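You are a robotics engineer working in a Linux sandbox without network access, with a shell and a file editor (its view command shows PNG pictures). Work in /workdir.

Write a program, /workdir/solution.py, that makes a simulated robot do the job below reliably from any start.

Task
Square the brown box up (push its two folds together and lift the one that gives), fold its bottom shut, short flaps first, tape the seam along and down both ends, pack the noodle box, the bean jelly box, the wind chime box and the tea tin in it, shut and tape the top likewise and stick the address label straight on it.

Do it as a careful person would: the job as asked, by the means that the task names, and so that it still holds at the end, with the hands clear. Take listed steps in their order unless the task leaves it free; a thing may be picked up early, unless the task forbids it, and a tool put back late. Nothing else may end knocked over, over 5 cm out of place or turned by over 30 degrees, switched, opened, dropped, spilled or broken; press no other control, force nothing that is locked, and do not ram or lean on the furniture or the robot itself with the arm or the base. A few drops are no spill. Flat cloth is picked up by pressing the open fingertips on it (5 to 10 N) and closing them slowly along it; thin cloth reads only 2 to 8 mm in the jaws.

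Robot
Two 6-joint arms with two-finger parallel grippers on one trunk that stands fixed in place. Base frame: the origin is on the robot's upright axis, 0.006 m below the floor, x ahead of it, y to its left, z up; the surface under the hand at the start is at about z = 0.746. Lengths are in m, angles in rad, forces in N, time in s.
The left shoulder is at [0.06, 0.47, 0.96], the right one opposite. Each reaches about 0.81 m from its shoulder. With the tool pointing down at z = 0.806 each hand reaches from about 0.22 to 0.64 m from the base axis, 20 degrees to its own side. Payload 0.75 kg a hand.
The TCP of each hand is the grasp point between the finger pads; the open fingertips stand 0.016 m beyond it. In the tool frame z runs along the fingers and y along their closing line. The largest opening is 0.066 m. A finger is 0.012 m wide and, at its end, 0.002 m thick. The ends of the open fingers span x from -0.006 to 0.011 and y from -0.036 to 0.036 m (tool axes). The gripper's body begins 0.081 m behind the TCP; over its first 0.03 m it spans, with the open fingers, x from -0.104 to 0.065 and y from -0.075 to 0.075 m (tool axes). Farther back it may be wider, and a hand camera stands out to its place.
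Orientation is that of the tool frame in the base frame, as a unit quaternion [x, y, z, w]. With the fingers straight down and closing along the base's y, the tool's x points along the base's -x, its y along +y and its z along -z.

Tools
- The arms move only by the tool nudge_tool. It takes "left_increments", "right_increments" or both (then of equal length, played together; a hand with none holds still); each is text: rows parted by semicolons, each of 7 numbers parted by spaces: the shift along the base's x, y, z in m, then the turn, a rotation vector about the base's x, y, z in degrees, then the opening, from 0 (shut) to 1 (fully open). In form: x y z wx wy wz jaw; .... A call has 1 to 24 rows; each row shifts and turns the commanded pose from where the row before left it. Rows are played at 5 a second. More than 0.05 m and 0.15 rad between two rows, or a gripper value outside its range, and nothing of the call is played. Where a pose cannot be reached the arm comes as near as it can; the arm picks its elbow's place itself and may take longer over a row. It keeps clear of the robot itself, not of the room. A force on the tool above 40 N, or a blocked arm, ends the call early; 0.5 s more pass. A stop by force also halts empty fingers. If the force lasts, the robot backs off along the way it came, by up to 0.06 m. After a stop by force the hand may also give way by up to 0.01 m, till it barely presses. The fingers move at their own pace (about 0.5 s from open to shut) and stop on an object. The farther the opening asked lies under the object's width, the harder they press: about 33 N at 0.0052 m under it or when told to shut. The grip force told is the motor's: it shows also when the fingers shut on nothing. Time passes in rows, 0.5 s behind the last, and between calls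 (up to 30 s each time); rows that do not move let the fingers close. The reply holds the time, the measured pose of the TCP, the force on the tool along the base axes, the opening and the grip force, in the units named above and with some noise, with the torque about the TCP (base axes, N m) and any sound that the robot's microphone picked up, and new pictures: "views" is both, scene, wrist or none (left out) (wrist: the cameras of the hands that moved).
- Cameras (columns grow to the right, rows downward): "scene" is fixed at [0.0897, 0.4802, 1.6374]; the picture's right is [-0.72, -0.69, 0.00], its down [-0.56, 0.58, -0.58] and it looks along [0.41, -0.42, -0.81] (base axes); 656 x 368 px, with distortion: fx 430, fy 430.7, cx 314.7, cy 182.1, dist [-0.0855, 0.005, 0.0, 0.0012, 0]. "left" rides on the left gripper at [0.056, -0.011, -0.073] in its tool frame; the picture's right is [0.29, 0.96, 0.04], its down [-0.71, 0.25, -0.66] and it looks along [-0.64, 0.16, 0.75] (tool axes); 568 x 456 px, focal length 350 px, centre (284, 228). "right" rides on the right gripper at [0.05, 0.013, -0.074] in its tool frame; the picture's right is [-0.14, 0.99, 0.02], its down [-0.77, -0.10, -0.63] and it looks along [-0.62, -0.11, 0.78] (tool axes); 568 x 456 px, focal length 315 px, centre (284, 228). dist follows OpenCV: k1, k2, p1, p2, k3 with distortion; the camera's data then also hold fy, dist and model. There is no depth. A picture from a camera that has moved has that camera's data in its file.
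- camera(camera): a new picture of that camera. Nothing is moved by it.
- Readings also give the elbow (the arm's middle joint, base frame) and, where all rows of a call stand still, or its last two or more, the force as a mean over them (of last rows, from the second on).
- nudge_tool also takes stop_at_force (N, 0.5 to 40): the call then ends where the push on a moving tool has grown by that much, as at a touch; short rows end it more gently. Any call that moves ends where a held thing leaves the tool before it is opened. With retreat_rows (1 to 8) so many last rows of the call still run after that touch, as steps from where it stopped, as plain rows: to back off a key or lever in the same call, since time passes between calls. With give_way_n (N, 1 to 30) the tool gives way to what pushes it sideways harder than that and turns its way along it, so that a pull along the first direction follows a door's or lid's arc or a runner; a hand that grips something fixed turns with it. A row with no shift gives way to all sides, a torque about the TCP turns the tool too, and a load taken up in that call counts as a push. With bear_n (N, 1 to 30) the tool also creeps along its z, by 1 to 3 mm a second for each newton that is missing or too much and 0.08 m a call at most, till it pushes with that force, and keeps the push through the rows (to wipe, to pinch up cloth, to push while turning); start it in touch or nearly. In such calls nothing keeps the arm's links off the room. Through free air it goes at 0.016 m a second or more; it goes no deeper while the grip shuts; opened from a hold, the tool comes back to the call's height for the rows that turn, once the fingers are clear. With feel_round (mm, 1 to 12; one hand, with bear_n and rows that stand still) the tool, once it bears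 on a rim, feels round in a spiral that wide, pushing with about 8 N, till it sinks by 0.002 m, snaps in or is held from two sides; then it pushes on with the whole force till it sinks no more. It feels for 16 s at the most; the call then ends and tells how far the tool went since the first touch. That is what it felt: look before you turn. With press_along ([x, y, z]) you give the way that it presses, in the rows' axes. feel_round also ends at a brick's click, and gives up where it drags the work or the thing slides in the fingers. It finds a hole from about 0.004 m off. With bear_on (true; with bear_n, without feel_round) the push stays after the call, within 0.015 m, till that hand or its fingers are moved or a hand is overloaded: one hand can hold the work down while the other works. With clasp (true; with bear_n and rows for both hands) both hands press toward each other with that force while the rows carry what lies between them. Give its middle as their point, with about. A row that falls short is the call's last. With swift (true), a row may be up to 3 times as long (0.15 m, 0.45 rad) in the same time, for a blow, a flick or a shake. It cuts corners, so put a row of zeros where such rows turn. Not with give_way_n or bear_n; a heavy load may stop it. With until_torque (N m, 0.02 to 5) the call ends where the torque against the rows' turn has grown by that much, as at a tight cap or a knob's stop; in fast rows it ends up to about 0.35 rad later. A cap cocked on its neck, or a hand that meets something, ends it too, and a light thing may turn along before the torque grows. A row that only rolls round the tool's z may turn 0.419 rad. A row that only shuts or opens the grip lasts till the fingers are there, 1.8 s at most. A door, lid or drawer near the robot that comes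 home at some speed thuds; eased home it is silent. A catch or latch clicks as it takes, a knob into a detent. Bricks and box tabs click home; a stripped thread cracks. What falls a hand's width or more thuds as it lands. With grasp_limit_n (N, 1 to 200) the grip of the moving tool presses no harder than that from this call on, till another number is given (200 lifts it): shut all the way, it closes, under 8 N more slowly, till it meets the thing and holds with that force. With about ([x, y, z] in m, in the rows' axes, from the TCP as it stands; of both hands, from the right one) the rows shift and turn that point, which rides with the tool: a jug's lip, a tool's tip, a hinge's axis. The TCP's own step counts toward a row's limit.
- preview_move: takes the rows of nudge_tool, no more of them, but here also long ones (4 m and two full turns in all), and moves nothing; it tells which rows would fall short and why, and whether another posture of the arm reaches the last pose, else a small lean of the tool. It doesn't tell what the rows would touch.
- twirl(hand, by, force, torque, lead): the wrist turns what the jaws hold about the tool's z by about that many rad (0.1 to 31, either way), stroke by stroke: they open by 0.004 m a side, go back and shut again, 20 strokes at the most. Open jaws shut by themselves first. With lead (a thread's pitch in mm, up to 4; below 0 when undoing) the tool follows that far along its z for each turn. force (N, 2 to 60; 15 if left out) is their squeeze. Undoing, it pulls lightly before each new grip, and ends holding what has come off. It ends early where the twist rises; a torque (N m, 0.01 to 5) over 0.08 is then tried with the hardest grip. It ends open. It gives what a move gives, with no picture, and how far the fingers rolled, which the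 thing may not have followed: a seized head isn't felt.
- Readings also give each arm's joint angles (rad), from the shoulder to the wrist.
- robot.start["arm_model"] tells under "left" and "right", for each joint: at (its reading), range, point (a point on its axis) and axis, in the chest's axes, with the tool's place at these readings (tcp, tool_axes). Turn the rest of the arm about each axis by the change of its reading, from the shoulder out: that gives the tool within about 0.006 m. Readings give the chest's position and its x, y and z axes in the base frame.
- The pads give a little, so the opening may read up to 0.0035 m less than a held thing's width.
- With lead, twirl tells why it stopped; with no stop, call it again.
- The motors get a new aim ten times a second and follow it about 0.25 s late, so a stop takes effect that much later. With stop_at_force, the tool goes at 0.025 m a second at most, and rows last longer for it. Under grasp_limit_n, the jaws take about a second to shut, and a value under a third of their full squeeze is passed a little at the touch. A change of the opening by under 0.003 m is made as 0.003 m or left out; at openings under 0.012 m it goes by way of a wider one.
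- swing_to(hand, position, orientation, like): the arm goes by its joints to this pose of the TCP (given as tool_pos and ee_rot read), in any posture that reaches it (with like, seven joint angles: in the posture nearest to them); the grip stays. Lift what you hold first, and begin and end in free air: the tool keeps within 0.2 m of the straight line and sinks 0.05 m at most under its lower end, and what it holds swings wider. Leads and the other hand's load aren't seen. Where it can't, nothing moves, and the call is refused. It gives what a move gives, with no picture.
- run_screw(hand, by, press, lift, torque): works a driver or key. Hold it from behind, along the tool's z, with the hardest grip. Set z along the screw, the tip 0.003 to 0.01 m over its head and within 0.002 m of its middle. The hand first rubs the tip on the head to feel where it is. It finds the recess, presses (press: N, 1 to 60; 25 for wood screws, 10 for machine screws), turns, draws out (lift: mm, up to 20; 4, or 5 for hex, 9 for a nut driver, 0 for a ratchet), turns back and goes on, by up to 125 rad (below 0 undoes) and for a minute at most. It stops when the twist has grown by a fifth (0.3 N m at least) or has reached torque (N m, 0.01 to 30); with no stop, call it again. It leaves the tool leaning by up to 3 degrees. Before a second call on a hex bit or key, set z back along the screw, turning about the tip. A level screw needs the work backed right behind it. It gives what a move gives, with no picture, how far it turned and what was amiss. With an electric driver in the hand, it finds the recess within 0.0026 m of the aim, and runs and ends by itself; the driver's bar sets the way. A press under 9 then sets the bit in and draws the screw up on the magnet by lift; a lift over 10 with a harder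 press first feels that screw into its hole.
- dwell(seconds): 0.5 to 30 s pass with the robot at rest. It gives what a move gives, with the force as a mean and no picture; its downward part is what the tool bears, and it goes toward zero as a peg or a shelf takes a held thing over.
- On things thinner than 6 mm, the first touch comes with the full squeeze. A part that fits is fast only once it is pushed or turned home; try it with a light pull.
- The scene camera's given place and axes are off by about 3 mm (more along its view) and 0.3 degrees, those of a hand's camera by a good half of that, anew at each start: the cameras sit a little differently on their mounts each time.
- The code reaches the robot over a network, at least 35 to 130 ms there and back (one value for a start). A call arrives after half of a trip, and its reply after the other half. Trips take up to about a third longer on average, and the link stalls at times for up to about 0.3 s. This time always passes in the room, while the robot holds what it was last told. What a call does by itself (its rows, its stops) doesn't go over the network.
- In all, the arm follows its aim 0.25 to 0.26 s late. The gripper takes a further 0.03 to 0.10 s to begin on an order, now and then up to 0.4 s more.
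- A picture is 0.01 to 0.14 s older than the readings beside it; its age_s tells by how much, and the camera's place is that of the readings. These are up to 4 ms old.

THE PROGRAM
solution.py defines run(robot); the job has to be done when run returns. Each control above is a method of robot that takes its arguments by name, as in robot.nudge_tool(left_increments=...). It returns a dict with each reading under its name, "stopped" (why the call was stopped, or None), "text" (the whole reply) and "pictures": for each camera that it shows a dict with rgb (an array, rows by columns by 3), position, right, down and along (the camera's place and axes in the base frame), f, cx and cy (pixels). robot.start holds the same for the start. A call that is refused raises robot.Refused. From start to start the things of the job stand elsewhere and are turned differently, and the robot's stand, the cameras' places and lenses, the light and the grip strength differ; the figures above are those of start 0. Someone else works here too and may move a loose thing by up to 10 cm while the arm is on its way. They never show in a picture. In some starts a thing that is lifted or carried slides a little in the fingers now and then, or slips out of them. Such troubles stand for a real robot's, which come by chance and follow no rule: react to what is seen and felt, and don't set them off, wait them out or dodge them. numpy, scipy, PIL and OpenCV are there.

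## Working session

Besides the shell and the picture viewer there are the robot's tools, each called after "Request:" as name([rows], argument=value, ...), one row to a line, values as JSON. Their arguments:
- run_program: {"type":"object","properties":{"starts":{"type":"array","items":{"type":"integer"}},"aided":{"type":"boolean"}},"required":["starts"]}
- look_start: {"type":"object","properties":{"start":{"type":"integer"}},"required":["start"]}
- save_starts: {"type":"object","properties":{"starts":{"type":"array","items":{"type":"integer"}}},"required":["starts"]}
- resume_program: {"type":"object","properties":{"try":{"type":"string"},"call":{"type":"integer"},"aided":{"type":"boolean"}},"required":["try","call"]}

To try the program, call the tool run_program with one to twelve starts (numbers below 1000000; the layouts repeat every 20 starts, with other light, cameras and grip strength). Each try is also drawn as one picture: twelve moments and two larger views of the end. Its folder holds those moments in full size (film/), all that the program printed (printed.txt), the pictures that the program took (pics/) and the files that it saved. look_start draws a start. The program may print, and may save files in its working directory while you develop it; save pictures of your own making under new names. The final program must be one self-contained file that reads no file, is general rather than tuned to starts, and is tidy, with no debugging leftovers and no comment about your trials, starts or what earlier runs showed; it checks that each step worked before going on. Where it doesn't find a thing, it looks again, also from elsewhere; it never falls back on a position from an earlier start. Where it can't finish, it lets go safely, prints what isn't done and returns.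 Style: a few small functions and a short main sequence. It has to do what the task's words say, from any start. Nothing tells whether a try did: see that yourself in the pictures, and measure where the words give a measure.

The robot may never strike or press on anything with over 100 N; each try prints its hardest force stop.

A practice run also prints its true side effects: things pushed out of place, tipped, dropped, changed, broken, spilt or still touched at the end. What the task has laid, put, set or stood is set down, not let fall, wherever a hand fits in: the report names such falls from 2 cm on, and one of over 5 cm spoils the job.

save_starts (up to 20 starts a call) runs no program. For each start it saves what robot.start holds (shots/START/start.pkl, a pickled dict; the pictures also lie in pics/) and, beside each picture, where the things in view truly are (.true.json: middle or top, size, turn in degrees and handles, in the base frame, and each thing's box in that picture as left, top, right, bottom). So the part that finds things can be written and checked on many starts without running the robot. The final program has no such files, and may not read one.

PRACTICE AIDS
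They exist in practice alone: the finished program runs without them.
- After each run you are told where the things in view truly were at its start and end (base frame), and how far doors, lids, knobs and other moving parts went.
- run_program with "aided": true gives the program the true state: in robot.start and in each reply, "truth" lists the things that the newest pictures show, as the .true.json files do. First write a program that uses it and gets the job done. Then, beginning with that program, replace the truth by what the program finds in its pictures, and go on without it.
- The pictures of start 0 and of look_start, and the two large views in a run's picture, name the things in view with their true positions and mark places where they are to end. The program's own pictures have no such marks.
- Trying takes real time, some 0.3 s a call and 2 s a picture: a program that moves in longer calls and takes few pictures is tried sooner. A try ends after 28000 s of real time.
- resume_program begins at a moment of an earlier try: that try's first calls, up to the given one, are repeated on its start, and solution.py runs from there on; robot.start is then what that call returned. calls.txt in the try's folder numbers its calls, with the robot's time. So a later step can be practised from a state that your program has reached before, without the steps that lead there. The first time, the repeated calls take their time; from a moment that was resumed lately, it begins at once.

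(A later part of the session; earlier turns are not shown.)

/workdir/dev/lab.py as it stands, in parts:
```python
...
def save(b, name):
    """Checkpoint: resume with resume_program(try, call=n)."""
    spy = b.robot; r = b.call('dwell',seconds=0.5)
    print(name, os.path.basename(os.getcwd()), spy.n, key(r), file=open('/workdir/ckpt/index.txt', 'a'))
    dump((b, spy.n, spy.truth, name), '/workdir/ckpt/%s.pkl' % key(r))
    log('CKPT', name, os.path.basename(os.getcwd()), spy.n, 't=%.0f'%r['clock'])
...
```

Request:
run_program(starts=[312,315,316,317,318,319])

```text
start 312: the program ran to its end; ended at 1544 s after 744 calls; force stops 0; side effects: none; picture: runs/185_start312/film.png
truly, at the start (base frame, m): brown box middle [0.446, -0.034, 0.744], turned -77.0 degrees; noodle box middle [0.437, 0.189, 0.758], turned 100.0 degrees; brown box inside top [0.403, -0.044, 0.826], turned -77.0 degrees; bean jelly box middle [0.64, 0.262, 0.757], turned 151.0 degrees; wind chime box middle [0.527, 0.284, 0.768], turned 172.0 degrees; tea tin middle [0.294, -0.281, 0.777], turned -67.0 degrees; address label middle [0.639, 0.099, 0.818], turned -77.0 degrees; brown box front bottom flap middle [0.357, -0.054, 0.744], turned to 0.0 degrees (shut 90.0, open 0.0); brown box left bottom flap middle [0.353, -0.019, 0.751], turned to 0.0 degrees (shut 90.0, open 0.0); brown box back bottom flap middle [0.392, -0.21, 0.754], turned to 0.0 degrees (shut 90.0, open 0.0); brown box left wall middle [0.438, 0.0, 0.751], turned to 2.0 degrees (shut 90.0, open 0.0); brown box back wall middle [0.481, -0.19, 0.754], turned to 178.0 degrees (shut 90.0, open 0.0); brown box left top flap middle [0.524, 0.019, 0.751], turned to 0.0 degrees (shut 90.0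, open 0.0); brown box front top flap middle [0.535, -0.014, 0.744], turned to 0.0 degrees (shut 90.0, open 0.0); brown box back top flap middle [0.57, -0.17, 0.754], turned to 0.0 degrees (shut 90.0, open 0.0); red tape gun middle [0.511, -0.443, 0.771], turned 35.0 degrees
truly, at the end (base frame, m): brown box middle [0.467, -0.039, 0.795], turned -33.0 degrees; address label middle [0.404, -0.132, 0.848], turned -124.0 degrees; red tape gun middle [0.522, -0.441, 0.771], turned 34.0 degrees; magazine bundle middle [0.564, 0.451, 0.759], turned -103.0 degrees
truly, parts that move: brown box front bottom flap turns from 90 (shut) to 0 (open) degrees: 0 at the start, -1.5 to 90.3 on the way, 90 at the end; brown box left bottom flap turns from 90 (shut) to 0 (open) degrees: 0 at the start, 0 to 148 on the way, 89.7 at the end; brown box back bottom flap turns from 90 (shut) to 0 (open) degrees: 0 at the start, 0 to 90.3 on the way, 90 at the end; brown box left wall turns from 90 (shut) to 0 (open) degrees: 2 at the start, 2 to 135 on the way, 92.1 at the end; brown box back wall turns from 90 (shut) to 0 (open) degrees: 178 at the start, 45 to 178 on the way, 87.9 at the end; brown box left top flap turns from 90 (shut) to 0 (open) degrees: 0 at the start, -65.5 to 106.7 on the way, 89.8 at the end; brown box front top flap turns from 90 (shut) to 0 (open) degrees: 0 at the start, -93.8 to 90.3 on the way, 90.1 at the end; brown box back top flap turns from 90 (shut) to 0 (open) degrees: 0 at the start, -87.5 to 90.5 on the way, 90 at the end

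start 315: the program ran to its end; ended at 1459 s after 735 calls; force stops 0; side effects: none; picture: runs/185_start315/film.png
truly, at the start (base frame, m): brown box middle [0.404, 0.101, 0.75], turned -90.0 degrees; noodle box middle [0.326, 0.408, 0.763], turned -26.0 degrees; brown box inside top [0.359, 0.101, 0.831], turned -90.0 degrees; bean jelly box middle [0.367, 0.27, 0.762], turned 86.0 degrees; wind chime box middle [0.507, 0.436, 0.773], turned -164.0 degrees; tea tin middle [0.297, -0.213, 0.783], turned -79.0 degrees; address label middle [0.553, 0.331, 0.823], turned -90.0 degrees; brown box back bottom flap middle [0.313, -0.059, 0.759], turned to 0.0 degrees (shut 90.0, open 0.0); brown box front bottom flap middle [0.312, 0.1, 0.75], turned to 0.0 degrees (shut 90.0, open 0.0); brown box left bottom flap middle [0.316, 0.136, 0.756], turned to 0.0 degrees (shut 90.0, open 0.0); brown box back wall middle [0.404, -0.059, 0.759], turned to 178.0 degrees (shut 90.0, open 0.0); brown box left wall middle [0.403, 0.136, 0.756], turned to 2.0 degrees (shut 90.0, open 0.0); brown box back top flap middle [0.495, -0.059, 0.759], turned to 0.0 degrees (shut 90.0, open 0.0); brown box front top flap middle [0.495, 0.101, 0.75], turned to 0.0 degrees (shut 90.0, open 0.0); brown box left top flap middle [0.491, 0.136, 0.756], turned to 0.0 degrees (shut 90.0, open 0.0); label feeder middle [0.579, 0.331, 0.785], turned -90.0 degrees
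truly, at the end (base frame, m): brown box middle [0.469, 0.025, 0.8], turned -37.0 degrees; address label middle [0.398, -0.064, 0.853], turned -127.0 degrees; magazine bundle middle [0.469, 0.604, 0.765], turned -90.0 degrees; red tape gun middle [0.445, -0.312, 0.777], turned 34.0 degrees; recycling crate middle [0.57, -0.539, 0.781], turned -90.0 degrees; label feeder middle [0.579, 0.331, 0.785], turned -90.0 degrees
truly, parts that move: brown box back bottom flap turns from 90 (shut) to 0 (open) degrees: 0 at the start, 0 to 90.3 on the way, 90 at the end; brown box front bottom flap turns from 90 (shut) to 0 (open) degrees: 0 at the start, 0 to 90.3 on the way, 90 at the end; brown box left bottom flap turns from 90 (shut) to 0 (open) degrees: 0 at the start, 0 to 148.3 on the way, 89.7 at the end; brown box back wall turns from 90 (shut) to 0 (open) degrees: 178 at the start, 45 to 178 on the way, 87.8 at the end; brown box left wall turns from 90 (shut) to 0 (open) degrees: 2 at the start, 2 to 135 on the way, 92.2 at the end; brown box back top flap turns from 90 (shut) to 0 (open) degrees: 0 at the start, -87.4 to 90.5 on the way, 90.2 at the end; brown box front top flap turns from 90 (shut) to 0 (open) degrees: 0 at the start, -91.8 to 90.3 on the way, 90.1 at the end; brown box left top flap turns from 90 (shut) to 0 (open) degrees: 0 at the start, -64.8 to 101.6 on the way, 89.9 at the end

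start 316: the program ran to its end; ended at 1450 s after 740 calls; force stops 0; side effects: none; picture: runs/185_start316/film.png
truly, at the start (base frame, m): brown box middle [0.486, -0.022, 0.739], turned -100.0 degrees; noodle box middle [0.514, 0.217, 0.754], turned -97.0 degrees; brown box inside top [0.442, -0.014, 0.821], turned -100.0 degrees; bean jelly box middle [0.412, 0.313, 0.753], turned 148.0 degrees; wind chime box middle [0.56, 0.319, 0.766], turned 140.0 degrees; tea tin middle [0.379, -0.332, 0.772], turned -89.0 degrees; address label middle [0.709, 0.203, 0.813], turned -74.0 degrees; brown box front bottom flap middle [0.396, -0.005, 0.739], turned to 0.0 degrees (shut 90.0, open 0.0); brown box back bottom flap middle [0.367, -0.163, 0.749], turned to 0.0 degrees (shut 90.0, open 0.0); brown box left bottom flap middle [0.406, 0.029, 0.746], turned to 0.0 degrees (shut 90.0, open 0.0); brown box back wall middle [0.457, -0.179, 0.749], turned to 178.0 degrees (shut 90.0, open 0.0); brown box left wall middle [0.492, 0.013, 0.746], turned to 2.0 degrees (shut 90.0, open 0.0); brown box front top flap middle [0.576, -0.039, 0.739], turned to 0.0 degrees (shut 90.0, open 0.0); brown box back top flap middle [0.547, -0.196, 0.749], turned to 0.0 degrees (shut 90.0, open 0.0); brown box left top flap middle [0.578, -0.003, 0.746], turned to 0.0 degrees (shut 90.0, open 0.0); red tape gun middle [0.59, -0.343, 0.766], turned -20.0 degrees
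truly, at the end (base frame, m): brown box middle [0.504, 0.034, 0.79], turned -38.0 degrees; address label middle [0.433, -0.058, 0.843], turned -127.0 degrees; magazine bundle middle [0.602, 0.488, 0.755], turned -111.0 degrees
truly, parts that move: brown box front bottom flap turns from 90 (shut) to 0 (open) degrees: 0 at the start, -0.9 to 90.3 on the way, 90 at the end; brown box back bottom flap turns from 90 (shut) to 0 (open) degrees: 0 at the start, -0.1 to 90.3 on the way, 90 at the end; brown box left bottom flap turns from 90 (shut) to 0 (open) degrees: 0 at the start, 0 to 140.4 on the way, 89.7 at the end; brown box back wall turns from 90 (shut) to 0 (open) degrees: 178 at the start, 45 to 178 on the way, 87.9 at the end; brown box left wall turns from 90 (shut) to 0 (open) degrees: 2 at the start, 2 to 135 on the way, 92.1 at the end; brown box front top flap turns from 90 (shut) to 0 (open) degrees: 0 at the start, -93 to 90.3 on the way, 90 at the end; brown box back top flap turns from 90 (shut) to 0 (open) degrees: 0 at the start, -88.3 to 90.4 on the way, 89.9 at the end; brown box left top flap turns from 90 (shut) to 0 (open) degrees: 0 at the start, -65.3 to 103.3 on the way, 89.7 at the end

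start 317: the program ran to its end; ended at 1451 s after 723 calls; force stops 0; side effects: none; picture: runs/185_start317/film.png
truly, at the start (base frame, m): brown box middle [0.391, 0.125, 0.749], turned -82.0 degrees; noodle box middle [0.587, 0.335, 0.764], turned -83.0 degrees; brown box inside top [0.346, 0.119, 0.831], turned -82.0 degrees; bean jelly box middle [0.644, 0.081, 0.763], turned 93.0 degrees; wind chime box middle [0.384, 0.363, 0.775], turned -61.0 degrees; tea tin middle [0.397, -0.217, 0.781], turned 1.0 degrees; address label middle [0.623, 0.207, 0.823], turned -97.0 degrees; brown box back bottom flap middle [0.322, -0.046, 0.759], turned to 0.0 degrees (shut 90.0, open 0.0); brown box back wall middle [0.412, -0.034, 0.759], turned to 178.0 degrees (shut 90.0, open 0.0); brown box back top flap middle [0.503, -0.021, 0.759], turned to 0.0 degrees (shut 90.0, open 0.0); brown box front bottom flap middle [0.3, 0.112, 0.749], turned to 0.0 degrees (shut 90.0, open 0.0); brown box left bottom flap middle [0.299, 0.148, 0.756], turned to 0.0 degrees (shut 90.0, open 0.0); brown box left wall middle [0.386, 0.159, 0.756], turned to 2.0 degrees (shut 90.0, open 0.0); brown box front top flap middle [0.481, 0.137, 0.749], turned to 0.0 degrees (shut 90.0, open 0.0); brown box left top flap middle [0.473, 0.171, 0.756], turned to 0.0 degrees (shut 90.0, open 0.0); magazine bundle middle [0.609, 0.471, 0.764], turned -89.0 degrees
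truly, at the end (base frame, m): brown box middle [0.473, 0.033, 0.8], turned -37.0 degrees; address label middle [0.403, -0.057, 0.853], turned -127.0 degrees; red tape gun middle [0.544, -0.459, 0.777], turned 26.0 degrees; magazine bundle middle [0.609, 0.471, 0.764], turned -89.0 degrees
truly, parts that move: brown box back bottom flap turns from 90 (shut) to 0 (open) degrees: 0 at the start, -2.1 to 90.3 on the way, 90 at the end; brown box back wall turns from 90 (shut) to 0 (open) degrees: 178 at the start, 45 to 178 on the way, 87.9 at the end; brown box back top flap turns from 90 (shut) to 0 (open) degrees: 0 at the start, -89 to 90.5 on the way, 90.2 at the end; brown box front bottom flap turns from 90 (shut) to 0 (open) degrees: 0 at the start, -2.2 to 90.3 on the way, 90 at the end; brown box left bottom flap turns from 90 (shut) to 0 (open) degrees: 0 at the start, 0 to 147.9 on the way, 89.7 at the end; brown box left wall turns from 90 (shut) to 0 (open) degrees: 2 at the start, 2 to 135 on the way, 92.1 at the end; brown box front top flap turns from 90 (shut) to 0 (open) degrees: 0 at the start, -89.4 to 90.3 on the way, 90.2 at the end; brown box left top flap turns from 90 (shut) to 0 (open) degrees: 0 at the start, -64.4 to 101.9 on the way, 89.9 at the end

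start 318: the program ran to its end; ended at 1357 s after 655 calls; force stops 0; side effects: none; picture: runs/185_start318/film.png
truly, at the start (base frame, m): brown box middle [0.492, 0.039, 0.736], turned -91.0 degrees; noodle box middle [0.456, 0.201, 0.751], turned -101.0 degrees; brown box inside top [0.448, 0.04, 0.817], turned -91.0 degrees; bean jelly box middle [0.432, 0.292, 0.75], turned -82.0 degrees; wind chime box middle [0.36, -0.302, 0.763], turned 153.0 degrees; tea tin middle [0.499, 0.396, 0.769], turned -79.0 degrees; address label middle [0.646, 0.267, 0.809], turned -91.0 degrees; brown box back bottom flap middle [0.398, -0.119, 0.745], turned to 0.0 degrees (shut 90.0, open 0.0); brown box front bottom flap middle [0.401, 0.041, 0.736], turned to 0.0 degrees (shut 90.0, open 0.0); brown box left bottom flap middle [0.405, 0.076, 0.742], turned to 0.0 degrees (shut 90.0, open 0.0); brown box right bottom flap middle [0.402, -0.154, 0.738], turned to -0.0 degrees (shut 90.0, open 0.0); brown box back wall middle [0.49, -0.121, 0.745], turned to 178.0 degrees (shut 90.0, open 0.0); brown box left wall middle [0.493, 0.074, 0.742], turned to 2.0 degrees (shut 90.0, open 0.0); brown box right wall middle [0.489, -0.156, 0.738], turned to 2.0 degrees (shut 90.0, open 0.0); brown box back top flap middle [0.581, -0.122, 0.745], turned to 0.0 degrees (shut 90.0, open 0.0); brown box front top flap middle [0.584, 0.038, 0.736], turned to 0.0 degrees (shut 90.0, open 0.0)
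truly, at the end (base frame, m): brown box middle [0.496, 0.048, 0.786], turned -37.0 degrees; address label middle [0.428, -0.04, 0.839], turned -127.0 degrees; red tape gun middle [0.546, -0.374, 0.763], turned 30.0 degrees
truly, parts that move: brown box back bottom flap turns from 90 (shut) to 0 (open) degrees: 0 at the start, 0 to 90.3 on the way, 90 at the end; brown box front bottom flap turns from 90 (shut) to 0 (open) degrees: 0 at the start, -0.3 to 90.3 on the way, 90 at the end; brown box left bottom flap turns from 90 (shut) to 0 (open) degrees: 0 at the start, 0 to 149 on the way, 89.7 at the end; brown box right bottom flap turns from 90 (shut) to 0 (open) degrees: -0 at the start, -0 to 146.2 on the way, 89.7 at the end; brown box back wall turns from 90 (shut) to 0 (open) degrees: 178 at the start, 45 to 178 on the way, 88 at the end; brown box left wall turns from 90 (shut) to 0 (open) degrees: 2 at the start, 2 to 135 on the way, 92 at the end; brown box right wall turns from 90 (shut) to 0 (open) degrees: 2 at the start, 2 to 135 on the way, 92 at the end; brown box back top flap turns from 90 (shut) to 0 (open) degrees: 0 at the start, -88.3 to 90.4 on the way, 90.2 at the end

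start 319: the program ran to its end; ended at 1442 s after 742 calls; force stops 0; side effects: none; picture: runs/185_start319/film.png
truly, at the start (base frame, m): brown box middle [0.409, 0.058, 0.737], turned -84.0 degrees; noodle box middle [0.474, 0.418, 0.751], turned 100.0 degrees; brown box inside top [0.365, 0.054, 0.819], turned -84.0 degrees; bean jelly box middle [0.223, 0.46, 0.75], turned -173.0 degrees; wind chime box middle [0.298, 0.264, 0.762], turned -18.0 degrees; tea tin middle [0.319, -0.286, 0.77], turned -88.0 degrees; address label middle [0.536, 0.301, 0.81], turned -84.0 degrees; brown box back bottom flap middle [0.334, -0.11, 0.746], turned to 0.0 degrees (shut 90.0, open 0.0); brown box back wall middle [0.425, -0.101, 0.746], turned to 178.0 degrees (shut 90.0, open 0.0); brown box right bottom flap middle [0.341, -0.145, 0.74], turned to -0.0 degrees (shut 90.0, open 0.0); brown box front bottom flap middle [0.318, 0.049, 0.737], turned to 0.0 degrees (shut 90.0, open 0.0); brown box right wall middle [0.428, -0.136, 0.74], turned to 2.0 degrees (shut 90.0, open 0.0); brown box left bottom flap middle [0.319, 0.084, 0.744], turned to 0.0 degrees (shut 90.0, open 0.0); brown box left wall middle [0.406, 0.093, 0.744], turned to 2.0 degrees (shut 90.0, open 0.0); brown box back top flap middle [0.516, -0.092, 0.746], turned to 0.0 degrees (shut 90.0, open 0.0); brown box right top flap middle [0.515, -0.128, 0.74], turned to -0.0 degrees (shut 90.0, open 0.0)
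truly, at the end (base frame, m): brown box middle [0.469, 0.041, 0.787], turned -37.0 degrees; address label middle [0.396, -0.054, 0.84], turned -127.0 degrees; magazine bundle middle [0.426, 0.566, 0.752], turned 96.0 degrees; red tape gun middle [0.498, -0.361, 0.764], turned 27.0 degrees
truly, parts that move: brown box back bottom flap turns from 90 (shut) to 0 (open) degrees: 0 at the start, 0 to 90.3 on the way, 90 at the end; brown box back wall turns from 90 (shut) to 0 (open) degrees: 178 at the start, 45 to 178 on the way, 87.9 at the end; brown box right bottom flap turns from 90 (shut) to 0 (open) degrees: -0 at the start, -0 to 139.1 on the way, 89.7 at the end; brown box front bottom flap turns from 90 (shut) to 0 (open) degrees: 0 at the start, 0 to 90.3 on the way, 90 at the end; brown box right wall turns from 90 (shut) to 0 (open) degrees: 2 at the start, 2 to 135 on the way, 92.1 at the end; brown box left bottom flap turns from 90 (shut) to 0 (open) degrees: 0 at the start, 0 to 151.2 on the way, 89.7 at the end; brown box left wall turns from 90 (shut) to 0 (open) degrees: 2 at the start, 2 to 135 on the way, 92.1 at the end; brown box back top flap turns from 90 (shut) to 0 (open) degrees: 0 at the start, -85 to 90.4 on the way, 90.2 at the end
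```

```bash
cd /workdir; for d in runs/185_*; do echo $d; cat $d/printed.txt; ls $d; done | head -60
```

```text
runs/185_start312
calls.txt
film
film.png
pics
printed.txt
solution.py
runs/185_start315
calls.txt
film
film.png
pics
printed.txt
solution.py
runs/185_start316
calls.txt
film
film.png
pics
printed.txt
solution.py
runs/185_start317
calls.txt
film
film.png
pics
printed.txt
solution.py
runs/185_start318
calls.txt
film
film.png
pics
printed.txt
solution.py
runs/185_start319
calls.txt
film
film.png
pics
printed.txt
solution.py
```

View /workdir/runs/185_start316/film.png

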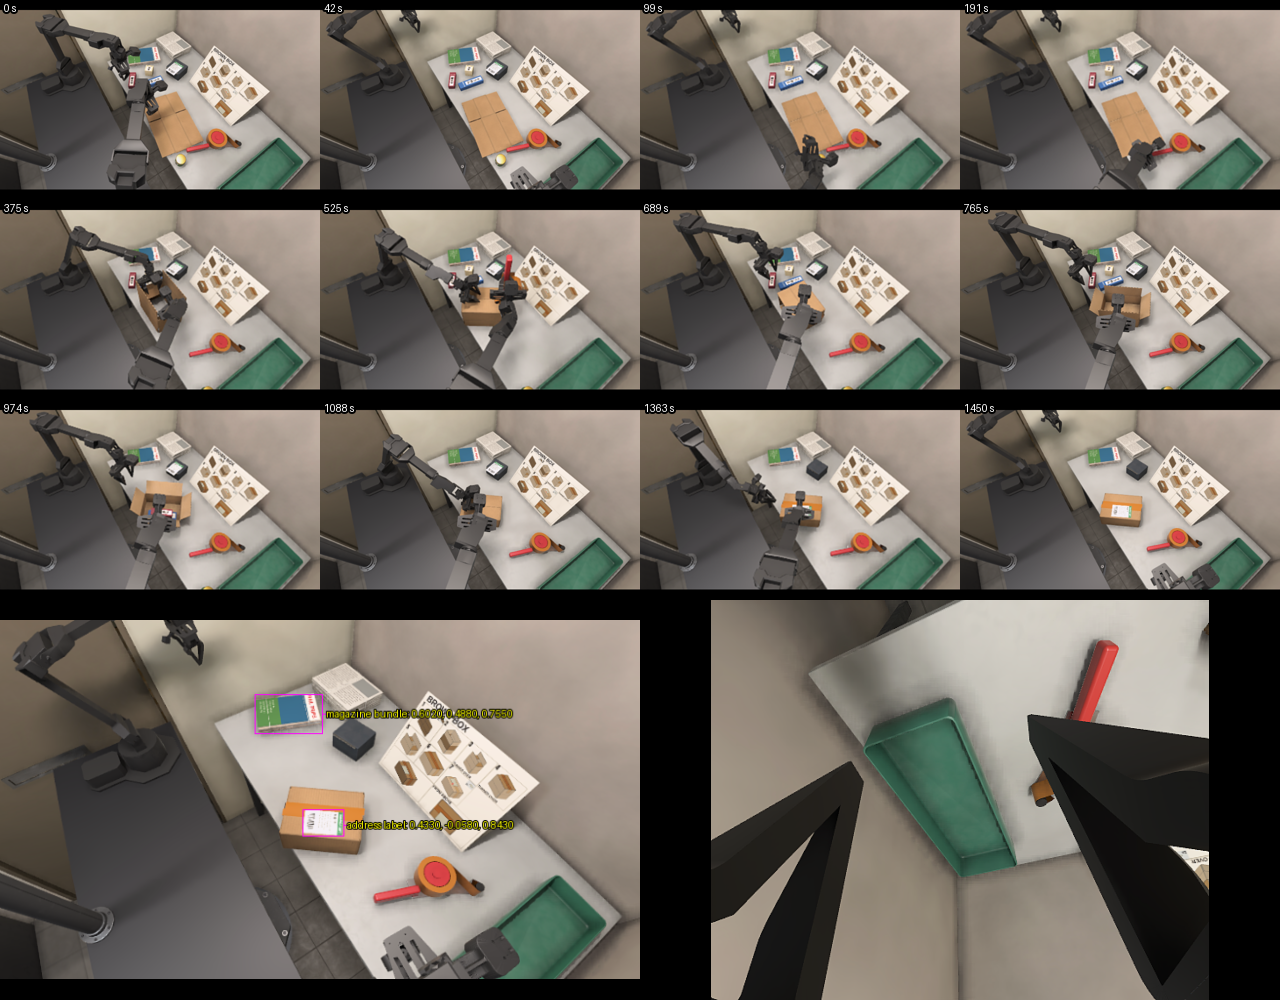

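Request:
run_program(starts=[300,301,303,306,309,314])

```text
start 300: the program ran to its end; ended at 1458 s after 710 calls; force stops 0; side effects: none; picture: runs/186_start300/film.png
truly, at the start (base frame, m): brown box middle [0.45, 0.071, 0.748], turned -92.0 degrees; noodle box middle [0.419, 0.25, 0.762], turned -91.0 degrees; brown box inside top [0.405, 0.072, 0.83], turned -92.0 degrees; bean jelly box middle [0.487, 0.33, 0.761], turned -90.0 degrees; wind chime box middle [0.455, 0.414, 0.773], turned -49.0 degrees; tea tin middle [0.324, -0.237, 0.781], turned -74.0 degrees; address label middle [0.608, 0.295, 0.821], turned -92.0 degrees; brown box back bottom flap middle [0.353, -0.086, 0.757], turned to 0.0 degrees (shut 90.0, open 0.0); brown box left bottom flap middle [0.364, 0.109, 0.755], turned to 0.0 degrees (shut 90.0, open 0.0); brown box back wall middle [0.444, -0.089, 0.757], turned to 178.0 degrees (shut 90.0, open 0.0); brown box front bottom flap middle [0.358, 0.074, 0.748], turned to 0.0 degrees (shut 90.0, open 0.0); brown box right wall middle [0.443, -0.124, 0.751], turned to 2.0 degrees (shut 90.0, open 0.0); brown box left wall middle [0.451, 0.106, 0.755], turned to 2.0 degrees (shut 90.0, open 0.0); label feeder middle [0.634, 0.295, 0.784], turned -92.0 degrees; magazine bundle middle [0.534, 0.571, 0.763], turned -92.0 degrees; brown box back top flap middle [0.535, -0.092, 0.757], turned to 0.0 degrees (shut 90.0, open 0.0)
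truly, at the end (base frame, m): brown box middle [0.472, 0.037, 0.799], turned -37.0 degrees; address label middle [0.4, -0.051, 0.851], turned -127.0 degrees; magazine bundle middle [0.534, 0.571, 0.763], turned -92.0 degrees; red tape gun middle [0.484, -0.356, 0.775], turned -4.0 degrees
truly, parts that move: brown box back bottom flap turns from 90 (shut) to 0 (open) degrees: 0 at the start, 0 to 90.3 on the way, 90 at the end; brown box left bottom flap turns from 90 (shut) to 0 (open) degrees: 0 at the start, 0 to 147.4 on the way, 89.7 at the end; brown box back wall turns from 90 (shut) to 0 (open) degrees: 178 at the start, 45 to 178 on the way, 87.9 at the end; brown box front bottom flap turns from 90 (shut) to 0 (open) degrees: 0 at the start, 0 to 90.3 on the way, 90 at the end; brown box right wall turns from 90 (shut) to 0 (open) degrees: 2 at the start, 2 to 135 on the way, 92.1 at the end; brown box left wall turns from 90 (shut) to 0 (open) degrees: 2 at the start, 2 to 135 on the way, 92.1 at the end; brown box back top flap turns from 90 (shut) to 0 (open) degrees: 0 at the start, -87.5 to 90.5 on the way, 90.2 at the end; brown box front top flap turns from 90 (shut) to 0 (open) degrees: 0 at the start, -89.8 to 90.3 on the way, 90.2 at the end

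start 301: the program ran to its end; ended at 1469 s after 719 calls; force stops 0; side effects: none; picture: runs/186_start301/film.png
truly, at the start (base frame, m): brown box middle [0.499, 0.057, 0.747], turned -86.0 degrees; noodle box middle [0.493, 0.346, 0.76], turned 167.0 degrees; brown box inside top [0.454, 0.054, 0.828], turned -86.0 degrees; bean jelly box middle [0.432, 0.219, 0.759], turned -113.0 degrees; wind chime box middle [0.355, 0.475, 0.771], turned -110.0 degrees; tea tin middle [0.43, -0.266, 0.778], turned -92.0 degrees; address label middle [0.63, 0.298, 0.82], turned -86.0 degrees; brown box back bottom flap middle [0.42, -0.109, 0.756], turned to 0.0 degrees (shut 90.0, open 0.0); brown box front bottom flap middle [0.407, 0.05, 0.747], turned to 0.0 degrees (shut 90.0, open 0.0); brown box back wall middle [0.511, -0.102, 0.756], turned to 178.0 degrees (shut 90.0, open 0.0); brown box left bottom flap middle [0.409, 0.086, 0.753], turned to 0.0 degrees (shut 90.0, open 0.0); brown box left wall middle [0.496, 0.092, 0.753], turned to 2.0 degrees (shut 90.0, open 0.0); brown box back top flap middle [0.602, -0.095, 0.756], turned to 0.0 degrees (shut 90.0, open 0.0); magazine bundle middle [0.526, 0.564, 0.763], turned -86.0 degrees; label feeder middle [0.656, 0.3, 0.782], turned -86.0 degrees; brown box front top flap middle [0.59, 0.064, 0.747], turned to 0.0 degrees (shut 90.0, open 0.0)
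truly, at the end (base frame, m): brown box middle [0.493, 0.034, 0.797], turned -37.0 degrees; address label middle [0.423, -0.054, 0.85], turned -127.0 degrees; magazine bundle middle [0.526, 0.564, 0.763], turned -86.0 degrees
truly, parts that move: brown box back bottom flap turns from 90 (shut) to 0 (open) degrees: 0 at the start, 0 to 90.3 on the way, 90 at the end; brown box front bottom flap turns from 90 (shut) to 0 (open) degrees: 0 at the start, 0 to 90.3 on the way, 90 at the end; brown box back wall turns from 90 (shut) to 0 (open) degrees: 178 at the start, 45 to 178 on the way, 87.8 at the end; brown box left bottom flap turns from 90 (shut) to 0 (open) degrees: 0 at the start, 0 to 147.8 on the way, 89.7 at the end; brown box left wall turns from 90 (shut) to 0 (open) degrees: 2 at the start, 2 to 135 on the way, 92.2 at the end; brown box back top flap turns from 90 (shut) to 0 (open) degrees: 0 at the start, -87.7 to 90.5 on the way, 90.2 at the end; brown box front top flap turns from 90 (shut) to 0 (open) degrees: 0 at the start, -89 to 90.3 on the way, 90.2 at the end; brown box left top flap turns from 90 (shut) to 0 (open) degrees: 0 at the start, -65.1 to 103.2 on the way, 89.9 at the end

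start 303: the program ran to its end; ended at 1767 s after 830 calls; force stops 0; side effects: none; picture: runs/186_start303/film.png
truly, at the start (base frame, m): brown box middle [0.461, -0.035, 0.74], turned -94.0 degrees; noodle box middle [0.464, 0.127, 0.755], turned -101.0 degrees; brown box inside top [0.417, -0.031, 0.822], turned -94.0 degrees; bean jelly box middle [0.457, 0.249, 0.754], turned 164.0 degrees; wind chime box middle [0.372, -0.341, 0.767], turned -85.0 degrees; tea tin middle [0.586, 0.295, 0.772], turned -112.0 degrees; address label middle [0.639, 0.154, 0.814], turned -107.0 degrees; brown box back bottom flap middle [0.358, -0.187, 0.75], turned to 0.0 degrees (shut 90.0, open 0.0); brown box front bottom flap middle [0.37, -0.028, 0.74], turned to 0.0 degrees (shut 90.0, open 0.0); brown box left bottom flap middle [0.377, 0.007, 0.747], turned to 0.0 degrees (shut 90.0, open 0.0); brown box back wall middle [0.449, -0.194, 0.75], turned to 178.0 degrees (shut 90.0, open 0.0); brown box left wall middle [0.464, 0.0, 0.747], turned to 2.0 degrees (shut 90.0, open 0.0); brown box back top flap middle [0.54, -0.201, 0.75], turned to 0.0 degrees (shut 90.0, open 0.0); brown box front top flap middle [0.553, -0.042, 0.74], turned to 0.0 degrees (shut 90.0, open 0.0); brown box left top flap middle [0.551, -0.006, 0.747], turned to 0.0 degrees (shut 90.0, open 0.0); label feeder middle [0.664, 0.146, 0.776], turned -107.0 degrees
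truly, at the end (base frame, m): brown box middle [0.485, 0.034, 0.791], turned -38.0 degrees; address label middle [0.41, -0.06, 0.844], turned -127.0 degrees
truly, parts that move: brown box back bottom flap turns from 90 (shut) to 0 (open) degrees: 0 at the start, 0 to 90.3 on the way, 90 at the end; brown box front bottom flap turns from 90 (shut) to 0 (open) degrees: 0 at the start, -0.4 to 90.3 on the way, 90 at the end; brown box left bottom flap turns from 90 (shut) to 0 (open) degrees: 0 at the start, 0 to 147.6 on the way, 89.7 at the end; brown box back wall turns from 90 (shut) to 0 (open) degrees: 178 at the start, 45 to 178 on the way, 87.9 at the end; brown box left wall turns from 90 (shut) to 0 (open) degrees: 2 at the start, 2 to 135 on the way, 92.1 at the end; brown box back top flap turns from 90 (shut) to 0 (open) degrees: 0 at the start, -86.4 to 90.5 on the way, 90.2 at the end; brown box front top flap turns from 90 (shut) to 0 (open) degrees: 0 at the start, -93 to 90.3 on the way, 90.2 at the end; brown box left top flap turns from 90 (shut) to 0 (open) degrees: 0 at the start, -66.2 to 104.7 on the way, 89.9 at the end

start 306: the program ran to its end; ended at 1362 s after 654 calls; force stops 0; side effects: none; picture: runs/186_start306/film.png
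truly, at the start (base frame, m): brown box middle [0.363, -0.036, 0.739], turned -68.0 degrees; noodle box middle [0.386, 0.166, 0.753], turned -102.0 degrees; brown box inside top [0.321, -0.052, 0.821], turned -68.0 degrees; bean jelly box middle [0.357, 0.266, 0.752], turned -93.0 degrees; wind chime box middle [0.487, 0.321, 0.763], turned -152.0 degrees; tea tin middle [0.29, -0.351, 0.773], turned -87.0 degrees; address label middle [0.571, 0.174, 0.813], turned -101.0 degrees; brown box front bottom flap middle [0.278, -0.069, 0.739], turned to 0.0 degrees (shut 90.0, open 0.0); brown box left bottom flap middle [0.269, -0.035, 0.746], turned to 0.0 degrees (shut 90.0, open 0.0); brown box left wall middle [0.35, -0.003, 0.746], turned to 2.0 degrees (shut 90.0, open 0.0); brown box back wall middle [0.422, -0.184, 0.749], turned to 178.0 degrees (shut 90.0, open 0.0); brown box back bottom flap middle [0.337, -0.218, 0.749], turned to 0.0 degrees (shut 90.0, open 0.0); brown box front top flap middle [0.448, -0.002, 0.739], turned to 0.0 degrees (shut 90.0, open 0.0); brown box left top flap middle [0.431, 0.029, 0.746], turned to 0.0 degrees (shut 90.0, open 0.0); brown box back top flap middle [0.507, -0.151, 0.749], turned to 0.0 degrees (shut 90.0, open 0.0); label feeder middle [0.597, 0.169, 0.775], turned -101.0 degrees
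truly, at the end (base frame, m): brown box middle [0.472, 0.037, 0.79], turned -35.0 degrees; address label middle [0.404, -0.053, 0.843], turned -125.0 degrees; magazine bundle middle [0.455, 0.465, 0.754], turned -102.0 degrees; red tape gun middle [0.526, -0.468, 0.767], turned 21.0 degrees; recycling crate middle [0.546, -0.653, 0.77], turned -92.0 degrees
truly, parts that move: brown box front bottom flap turns from 90 (shut) to 0 (open) degrees: 0 at the start, -1 to 90.3 on the way, 90 at the end; brown box left bottom flap turns from 90 (shut) to 0 (open) degrees: 0 at the start, 0 to 147.5 on the way, 89.7 at the end; brown box left wall turns from 90 (shut) to 0 (open) degrees: 2 at the start, 2 to 135 on the way, 92.1 at the end; brown box back wall turns from 90 (shut) to 0 (open) degrees: 178 at the start, 45 to 178 on the way, 87.9 at the end; brown box back bottom flap turns from 90 (shut) to 0 (open) degrees: 0 at the start, -0.1 to 90.3 on the way, 90 at the end; brown box front top flap turns from 90 (shut) to 0 (open) degrees: 0 at the start, -91.9 to 90.3 on the way, 90.1 at the end; brown box left top flap turns from 90 (shut) to 0 (open) degrees: 0 at the start, -64.8 to 101.9 on the way, 89.9 at the end; brown box back top flap turns from 90 (shut) to 0 (open) degrees: 0 at the start, -91.3 to 90.4 on the way, 90.2 at the end

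start 309: the program ran to its end; ended at 1503 s after 732 calls; force stops 0; side effects: none; picture: runs/186_start309/film.png
truly, at the start (base frame, m): brown box middle [0.471, 0.068, 0.745], turned -103.0 degrees; noodle box middle [0.431, 0.241, 0.76], turned -92.0 degrees; brown box inside top [0.428, 0.078, 0.827], turned -103.0 degrees; bean jelly box middle [0.362, 0.366, 0.759], turned -171.0 degrees; wind chime box middle [0.464, 0.392, 0.771], turned -46.0 degrees; tea tin middle [0.458, -0.26, 0.777], turned -97.0 degrees; address label middle [0.59, 0.338, 0.819], turned -82.0 degrees; brown box back bottom flap middle [0.347, -0.068, 0.755], turned to 0.0 degrees (shut 90.0, open 0.0); brown box right bottom flap middle [0.343, -0.103, 0.748], turned to -0.0 degrees (shut 90.0, open 0.0); brown box back wall middle [0.436, -0.088, 0.755], turned to 178.0 degrees (shut 90.0, open 0.0); brown box front bottom flap middle [0.382, 0.088, 0.745], turned to 0.0 degrees (shut 90.0, open 0.0); brown box right wall middle [0.428, -0.123, 0.748], turned to 2.0 degrees (shut 90.0, open 0.0); brown box left bottom flap middle [0.394, 0.121, 0.752], turned to 0.0 degrees (shut 90.0, open 0.0); brown box left wall middle [0.479, 0.102, 0.752], turned to 2.0 degrees (shut 90.0, open 0.0); brown box back top flap middle [0.525, -0.108, 0.755], turned to 0.0 degrees (shut 90.0, open 0.0); brown box front top flap middle [0.56, 0.047, 0.745], turned to 0.0 degrees (shut 90.0, open 0.0)
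truly, at the end (base frame, m): brown box middle [0.481, 0.04, 0.796], turned -37.0 degrees; address label middle [0.407, -0.053, 0.849], turned -127.0 degrees; magazine bundle middle [0.504, 0.567, 0.762], turned -78.0 degrees
truly, parts that move: brown box back bottom flap turns from 90 (shut) to 0 (open) degrees: 0 at the start, -1 to 90.3 on the way, 90 at the end; brown box right bottom flap turns from 90 (shut) to 0 (open) degrees: -0 at the start, -0.1 to 149.6 on the way, 89.7 at the end; brown box back wall turns from 90 (shut) to 0 (open) degrees: 178 at the start, 45 to 178 on the way, 87.8 at the end; brown box front bottom flap turns from 90 (shut) to 0 (open) degrees: 0 at the start, -0.8 to 90.3 on the way, 90 at the end; brown box right wall turns from 90 (shut) to 0 (open) degrees: 2 at the start, 2 to 135 on the way, 92.2 at the end; brown box left bottom flap turns from 90 (shut) to 0 (open) degrees: 0 at the start, 0 to 142 on the way, 89.7 at the end; brown box left wall turns from 90 (shut) to 0 (open) degrees: 2 at the start, 2 to 135 on the way, 92.2 at the end; brown box back top flap turns from 90 (shut) to 0 (open) degrees: 0 at the start, -86.2 to 90.5 on the way, 90.2 at the end

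start 314: the program ran to its end; ended at 1897 s after 1013 calls; force stops 0; side effects: gift gun on the floor; picture: runs/186_start314/film.png
truly, at the start (base frame, m): brown box middle [0.49, 0.052, 0.737], turned -87.0 degrees; noodle box middle [0.544, 0.285, 0.751], turned 17.0 degrees; brown box inside top [0.445, 0.049, 0.818], turned -87.0 degrees; bean jelly box middle [0.428, 0.285, 0.75], turned -62.0 degrees; wind chime box middle [0.629, 0.416, 0.761], turned 140.0 degrees; tea tin middle [0.455, -0.286, 0.768], turned -91.0 degrees; address label middle [0.674, 0.254, 0.81], turned -100.0 degrees; brown box back bottom flap middle [0.408, -0.113, 0.746], turned to 0.0 degrees (shut 90.0, open 0.0); brown box right bottom flap middle [0.413, -0.148, 0.739], turned to -0.0 degrees (shut 90.0, open 0.0); brown box front bottom flap middle [0.399, 0.047, 0.737], turned to 0.0 degrees (shut 90.0, open 0.0); brown box left bottom flap middle [0.4, 0.082, 0.743], turned to 0.0 degrees (shut 90.0, open 0.0); brown box back wall middle [0.499, -0.108, 0.746], turned to 178.0 degrees (shut 90.0, open 0.0); brown box right wall middle [0.501, -0.143, 0.739], turned to 2.0 degrees (shut 90.0, open 0.0); brown box left wall middle [0.488, 0.087, 0.743], turned to 2.0 degrees (shut 90.0, open 0.0); brown box back top flap middle [0.59, -0.103, 0.746], turned to 0.0 degrees (shut 90.0, open 0.0); magazine bundle middle [0.555, 0.552, 0.751], turned -82.0 degrees
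truly, at the end (base frame, m): address label middle [0.674, 0.254, 0.81], turned -100.0 degrees; magazine bundle middle [0.555, 0.552, 0.751], turned -82.0 degrees
truly, parts that move: brown box back bottom flap turns from 90 (shut) to 0 (open) degrees: 0 at the start, 0 to 90.3 on the way, 90 at the end; brown box right bottom flap turns from 90 (shut) to 0 (open) degrees: -0 at the start, -0 to 147.6 on the way, 89.7 at the end; brown box front bottom flap turns from 90 (shut) to 0 (open) degrees: 0 at the start, -1.3 to 90.3 on the way, 90 at the end; brown box left bottom flap turns from 90 (shut) to 0 (open) degrees: 0 at the start, 0 to 148.1 on the way, 89.7 at the end; brown box back wall turns from 90 (shut) to 0 (open) degrees: 178 at the start, 45 to 178 on the way, 87.8 at the end; brown box right wall turns from 90 (shut) to 0 (open) degrees: 2 at the start, 2 to 135 on the way, 92.2 at the end; brown box left wall turns from 90 (shut) to 0 (open) degrees: 2 at the start, 2 to 135 on the way, 92.2 at the end; brown box back top flap turns from 90 (shut) to 0 (open) degrees: 0 at the start, -86 to 90.4 on the way, 90.3 at the end
Stopped, because the tape gun is not to be found. Not done: shutting and taping the top, sticking the label on, putting the tape gun back.
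```

View /workdir/runs/186_start314/film.png

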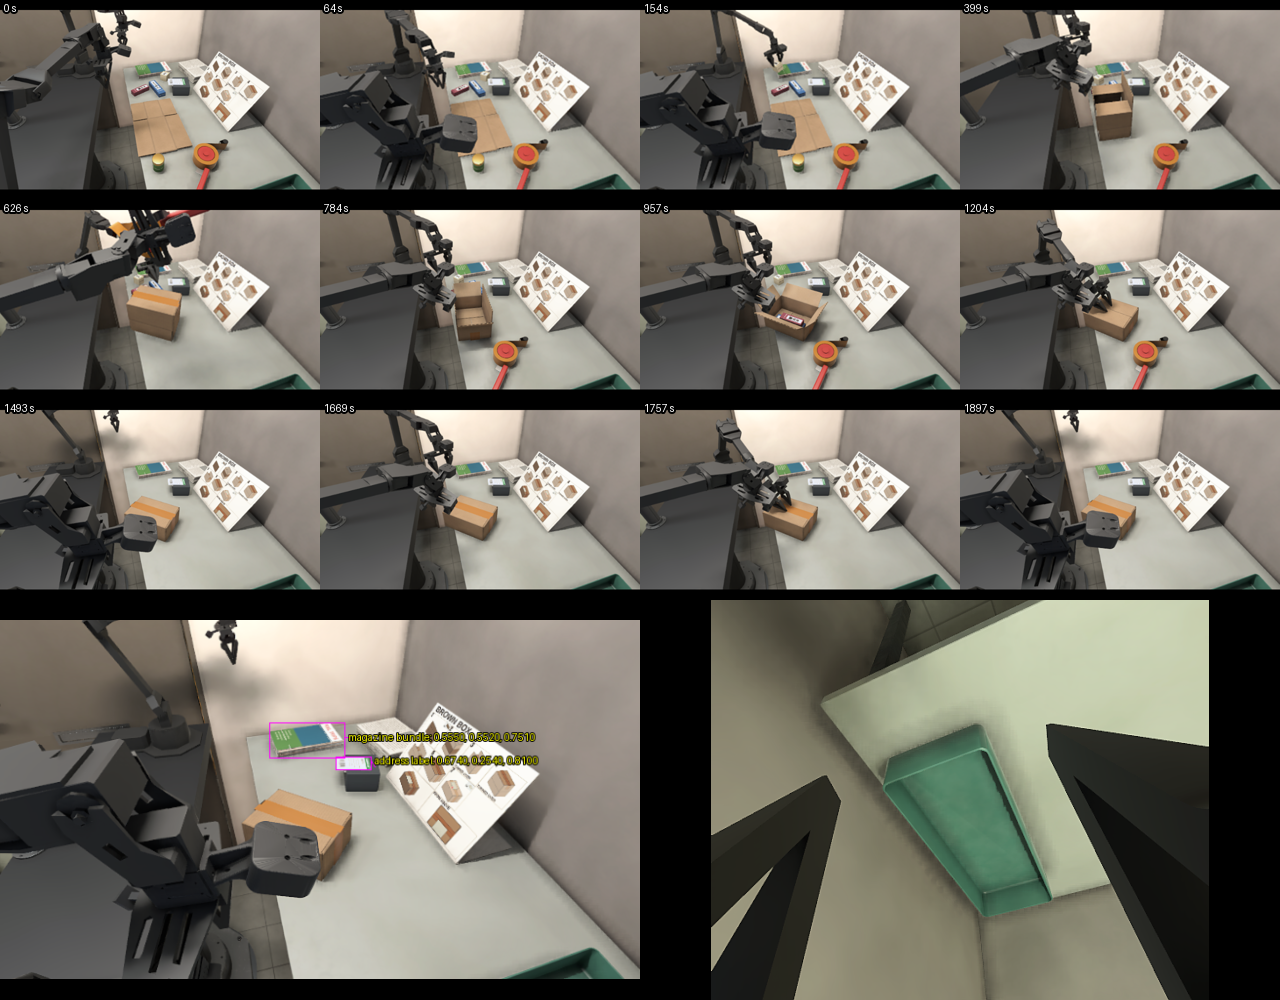

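```bash
cd /workdir; for d in runs/186_*; do echo $d; cat $d/printed.txt; done; head -5 runs/186_start314/calls.txt | cut -c1-250; grep -n -i "left the\|stopp\|thud" runs/186_start314/calls.txt | cut -c1-300 | head -20; ls runs/186_start314/pics | wc -l
```

```text
runs/186_start300
runs/186_start301
runs/186_start303
runs/186_start306
runs/186_start309
runs/186_start314
Stopped, because the tape gun is not to be found. Not done: shutting and taping the top, sticking the label on, putting the tape gun back.
1 1.4 s swing_to
2 3.5 s swing_to
3 6.6 s nudge_tool
4 7.6 s dwell
5 7.7 s camera
466
```

```bash
cd /workdir && awk '$2>1195 && $2<1480 {printf "%s:%s%s ", $1,$2,substr($4,1,1)}' runs/186_start314/calls.txt; echo; ls runs/186_start314/pics | grep png | tr '\n' ' ' | cut -c1500-4200; ls runs/186_start314/film; cat dev/main_runner.py; cat dev/peek.py
```

```text
580:1197.5n 581:1198.5n 582:1199.7n 583:1202.1n 584:1203.1d 585:1203.2c 586:1204.3d 587:1204.3c 588:1207.3n 589:1208.4d 590:1208.5c 591:1211.0n 592:1212.0d 593:1212.1c 594:1218.4n 595:1223.2n 596:1224.6n 597:1225.6d 598:1225.7c 599:1226.8n 600:1228.4n 601:1229.5n 602:1231.6n 603:1232.4s 604:1233.5n 605:1235.1n 606:1236.1n 607:1239.8n 608:1243.4n 609:1244.5d 610:1244.5c 611:1247.1n 612:1248.1d 613:1248.2c 614:1254.6n 615:1259.6n 616:1261.0n 617:1262.0d 618:1262.1c 619:1263.2n 620:1264.8n 621:1266.5n 622:1268.2n 623:1269.4n 624:1272.0n 625:1275.8n 626:1279.3n 627:1280.4d 628:1280.5c 629:1283.0n 630:1284.1d 631:1284.2c 632:1290.5n 633:1295.2n 634:1296.6n 635:1297.7d 636:1297.8c 637:1298.8n 638:1300.4n 639:1301.6n 640:1305.2n 641:1308.6n 642:1311.9n 643:1314.8n 644:1318.3n 645:1321.7n 646:1322.8d 647:1322.9c 648:1328.1n 649:1329.2d 650:1329.2c 651:1330.4d 652:1330.5c 653:1336.2n 654:1340.8n 655:1344.2n 656:1345.2d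 657:1345.3c 658:1346.4d 659:1346.5c 660:1349.5n 661:1351.1n 662:1352.8n 663:1353.8n 664:1354.7s 665:1355.8n 666:1360.1n 667:1362.1n 668:1366.3n 669:1370.3n 670:1374.3n 671:1379.4n 672:1383.6n 673:1385.6n 674:1389.8n 675:1393.8n 676:1395.1n 677:1400.0n 678:1404.4n 679:1407.9n 680:1411.3n 681:1414.6n 682:1417.5n 683:1421.3n 684:1423.8n 685:1424.6s 686:1425.8n 687:1427.3n 688:1428.5n 689:1429.3s 690:1430.3n 691:1431.7n 692:1432.7n 693:1436.3n 694:1439.5n 695:1444.2n 696:1447.6n 697:1448.7d 698:1448.7c 699:1451.7n 700:1452.8d 701:1452.8c 702:1453.9d 703:1454.0c 704:1457.0n 705:1458.1d 706:1458.2c 707:1460.2n 708:1461.2d 709:1461.3c 710:1463.3n 711:1464.3d 712:1464.4c 713:1465.9n 714:1467.0d 715:1467.0c 716:1469.2n 717:1470.3d 718:1470.3c 719:1471.9n 720:1473.0d 721:1473.1c 722:1474.8n 723:1476.4n 724:1477.5d 725:1477.6c 726:1479.3n 
 458_left.png 473_left.png 476_left.png 479_right.png 481_scene.png 484_left.png 487_left.png 493_left.png 509_left.png 512_left.png 515_right.png 517_scene.png 520_left.png 523_left.png 526_left.png 529_left.png 534_left.png 547_left.png 550_left.png 555_left.png 569_left.png 572_left.png 575_right.png 577_scene.png 580_right.png 583_right.png 588_right.png 603_right.png 607_left.png 610_right.png 612_scene.png 631_right.png 633_scene.png 636_right.png 639_right.png 644_right.png 656_right.png 659_right.png 664_right.png 675_right.png 678_right.png 683_right.png 694_right.png 697_right.png 699_left.png 705_right.png 707_left.png 747_left.png 750_right.png 752_scene.png 755_left.png 758_left.png 761_left.png 764_left.png 767_left.png 770_left.png 774_right.png 777_right.png 780_right.png 783_right.png 786_right.png 789_scene.png 799_right.png 801_scene.png 804_right.png 807_right.png 810_right.png 813_right.png 816_right.png 819_right.png 822_right.png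 825_right.png 828_right.png 831_right.png 834_right.png 837_scene.png 840_right.png 843_right.png 846_right.png 849_right.png 852_right.png 855_right.png 858_right.png 861_right.png 864_right.png 867_right.png 870_right.png 873_scene.png 876_right.png 879_right.png 882_right.png 885_right.png 888_right.png 891_right.png 902_left.png 905_right.png 907_scene.png 910_left.png 913_right.png 915_scene.png 918_left.png 921_left.png 924_left.png 927_left.png 930_left.png 933_left.png 937_right.png 940_right.png 943_right.png 946_right.png 949_right.png 952_scene.png 962_right.png 964_scene.png 967_right.png 970_right.png 973_right.png 976_right.png 979_right.png 982_right.png 985_right.png 988_right.png 991_right.png 994_right.png 997_right.png 
00_0s.png
01_64s.png
02_154s.png
03_399s.png
04_626s.png
05_784s.png
06_957s.png
07_1204s.png
08_1493s.png
09_1669s.png
10_1757s.png
11_1897s.png
import sys; sys.path.insert(0,'/workdir/dev')
from tr import *
steps=dict(zip('survey lay square stand short turn bottom swivel side upright turn2 spread noodles jelly chime tin top label gun'.split(),sum(JOB.values(),[])))
run=runner(steps,'label')
import numpy as np
from scipy.spatial.transform import Rotation
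def run(robot):
    for c in ('right','scene','left'):
        r=robot.camera(camera=c)
        for t in r['truth']:
            if 'gun' in t['name'] or 'crate' in t['name']:
                R=Rotation.from_quat(robot.start['right_ee_rot']).as_matrix(); p=np.array(robot.start['right_tool_pos'])
                print(c,{k:t[k] for k in ('name','centre','yaw','tilt','handles','size') if k in t}, 'in hand',((np.array([t['centre']]+t.get('handles',[]))-p)@R).round(3).tolist())
    print(robot.start['right_gripper_width'],robot.start['right_grasp_force'])
```

```bash
cd /workdir && cat dev/mont.py | head -20; cd runs/186_start314/pics; python3 - <<'EOF'
from PIL import Image, ImageDraw
names='633_scene 636_right 644_right 656_right 664_right 675_right 683_right 694_right 697_right 705_right 747_left 750_right'.split()
W,H=426,342
im=Image.new('RGB',(W*4,H*3))
for k,n in enumerate(names):
    a=Image.open(n+'.png').convert('RGB'); a.thumbnail((W,H)); im.paste(a,(k%4*W,k//4*H)); ImageDraw.Draw(im).text((k%4*W+3,k//4*H+3),n,fill='yellow')
im.save('/workdir/tmp/a.png')
EOF
```

```text
import os,sys,glob,cv2,numpy as np
# usage: mont.py out cols scale files...   (hand pics are rotated 180)
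out,cols,sc=sys.argv[1],int(sys.argv[2]),float(sys.argv[3])
ims=[]
for f in sys.argv[4:]:
    im=cv2.imread(f)
    if not os.environ.get("UP") and (f.endswith("left.png") or f.endswith("right.png")): im=im[::-1,::-1].copy()
    im=cv2.resize(im,None,fx=sc,fy=sc,interpolation=cv2.INTER_AREA if sc<1 else cv2.INTER_CUBIC)
    cv2.putText(im,f.split('/')[-1][:-4],(3,14),0,0.5,(0,255,255),1); ims.append(im)
H=max(i.shape[0] for i in ims);W=max(i.shape[1] for i in ims)
ims=[np.pad(i,((0,H-i.shape[0]),(0,W-i.shape[1]),(0,0))) for i in ims]
while len(ims)%cols: ims.append(np.zeros_like(ims[0]))
cv2.imwrite(out,np.vstack([np.hstack(ims[i:i+cols]) for i in range(0,len(ims),cols)]))
```

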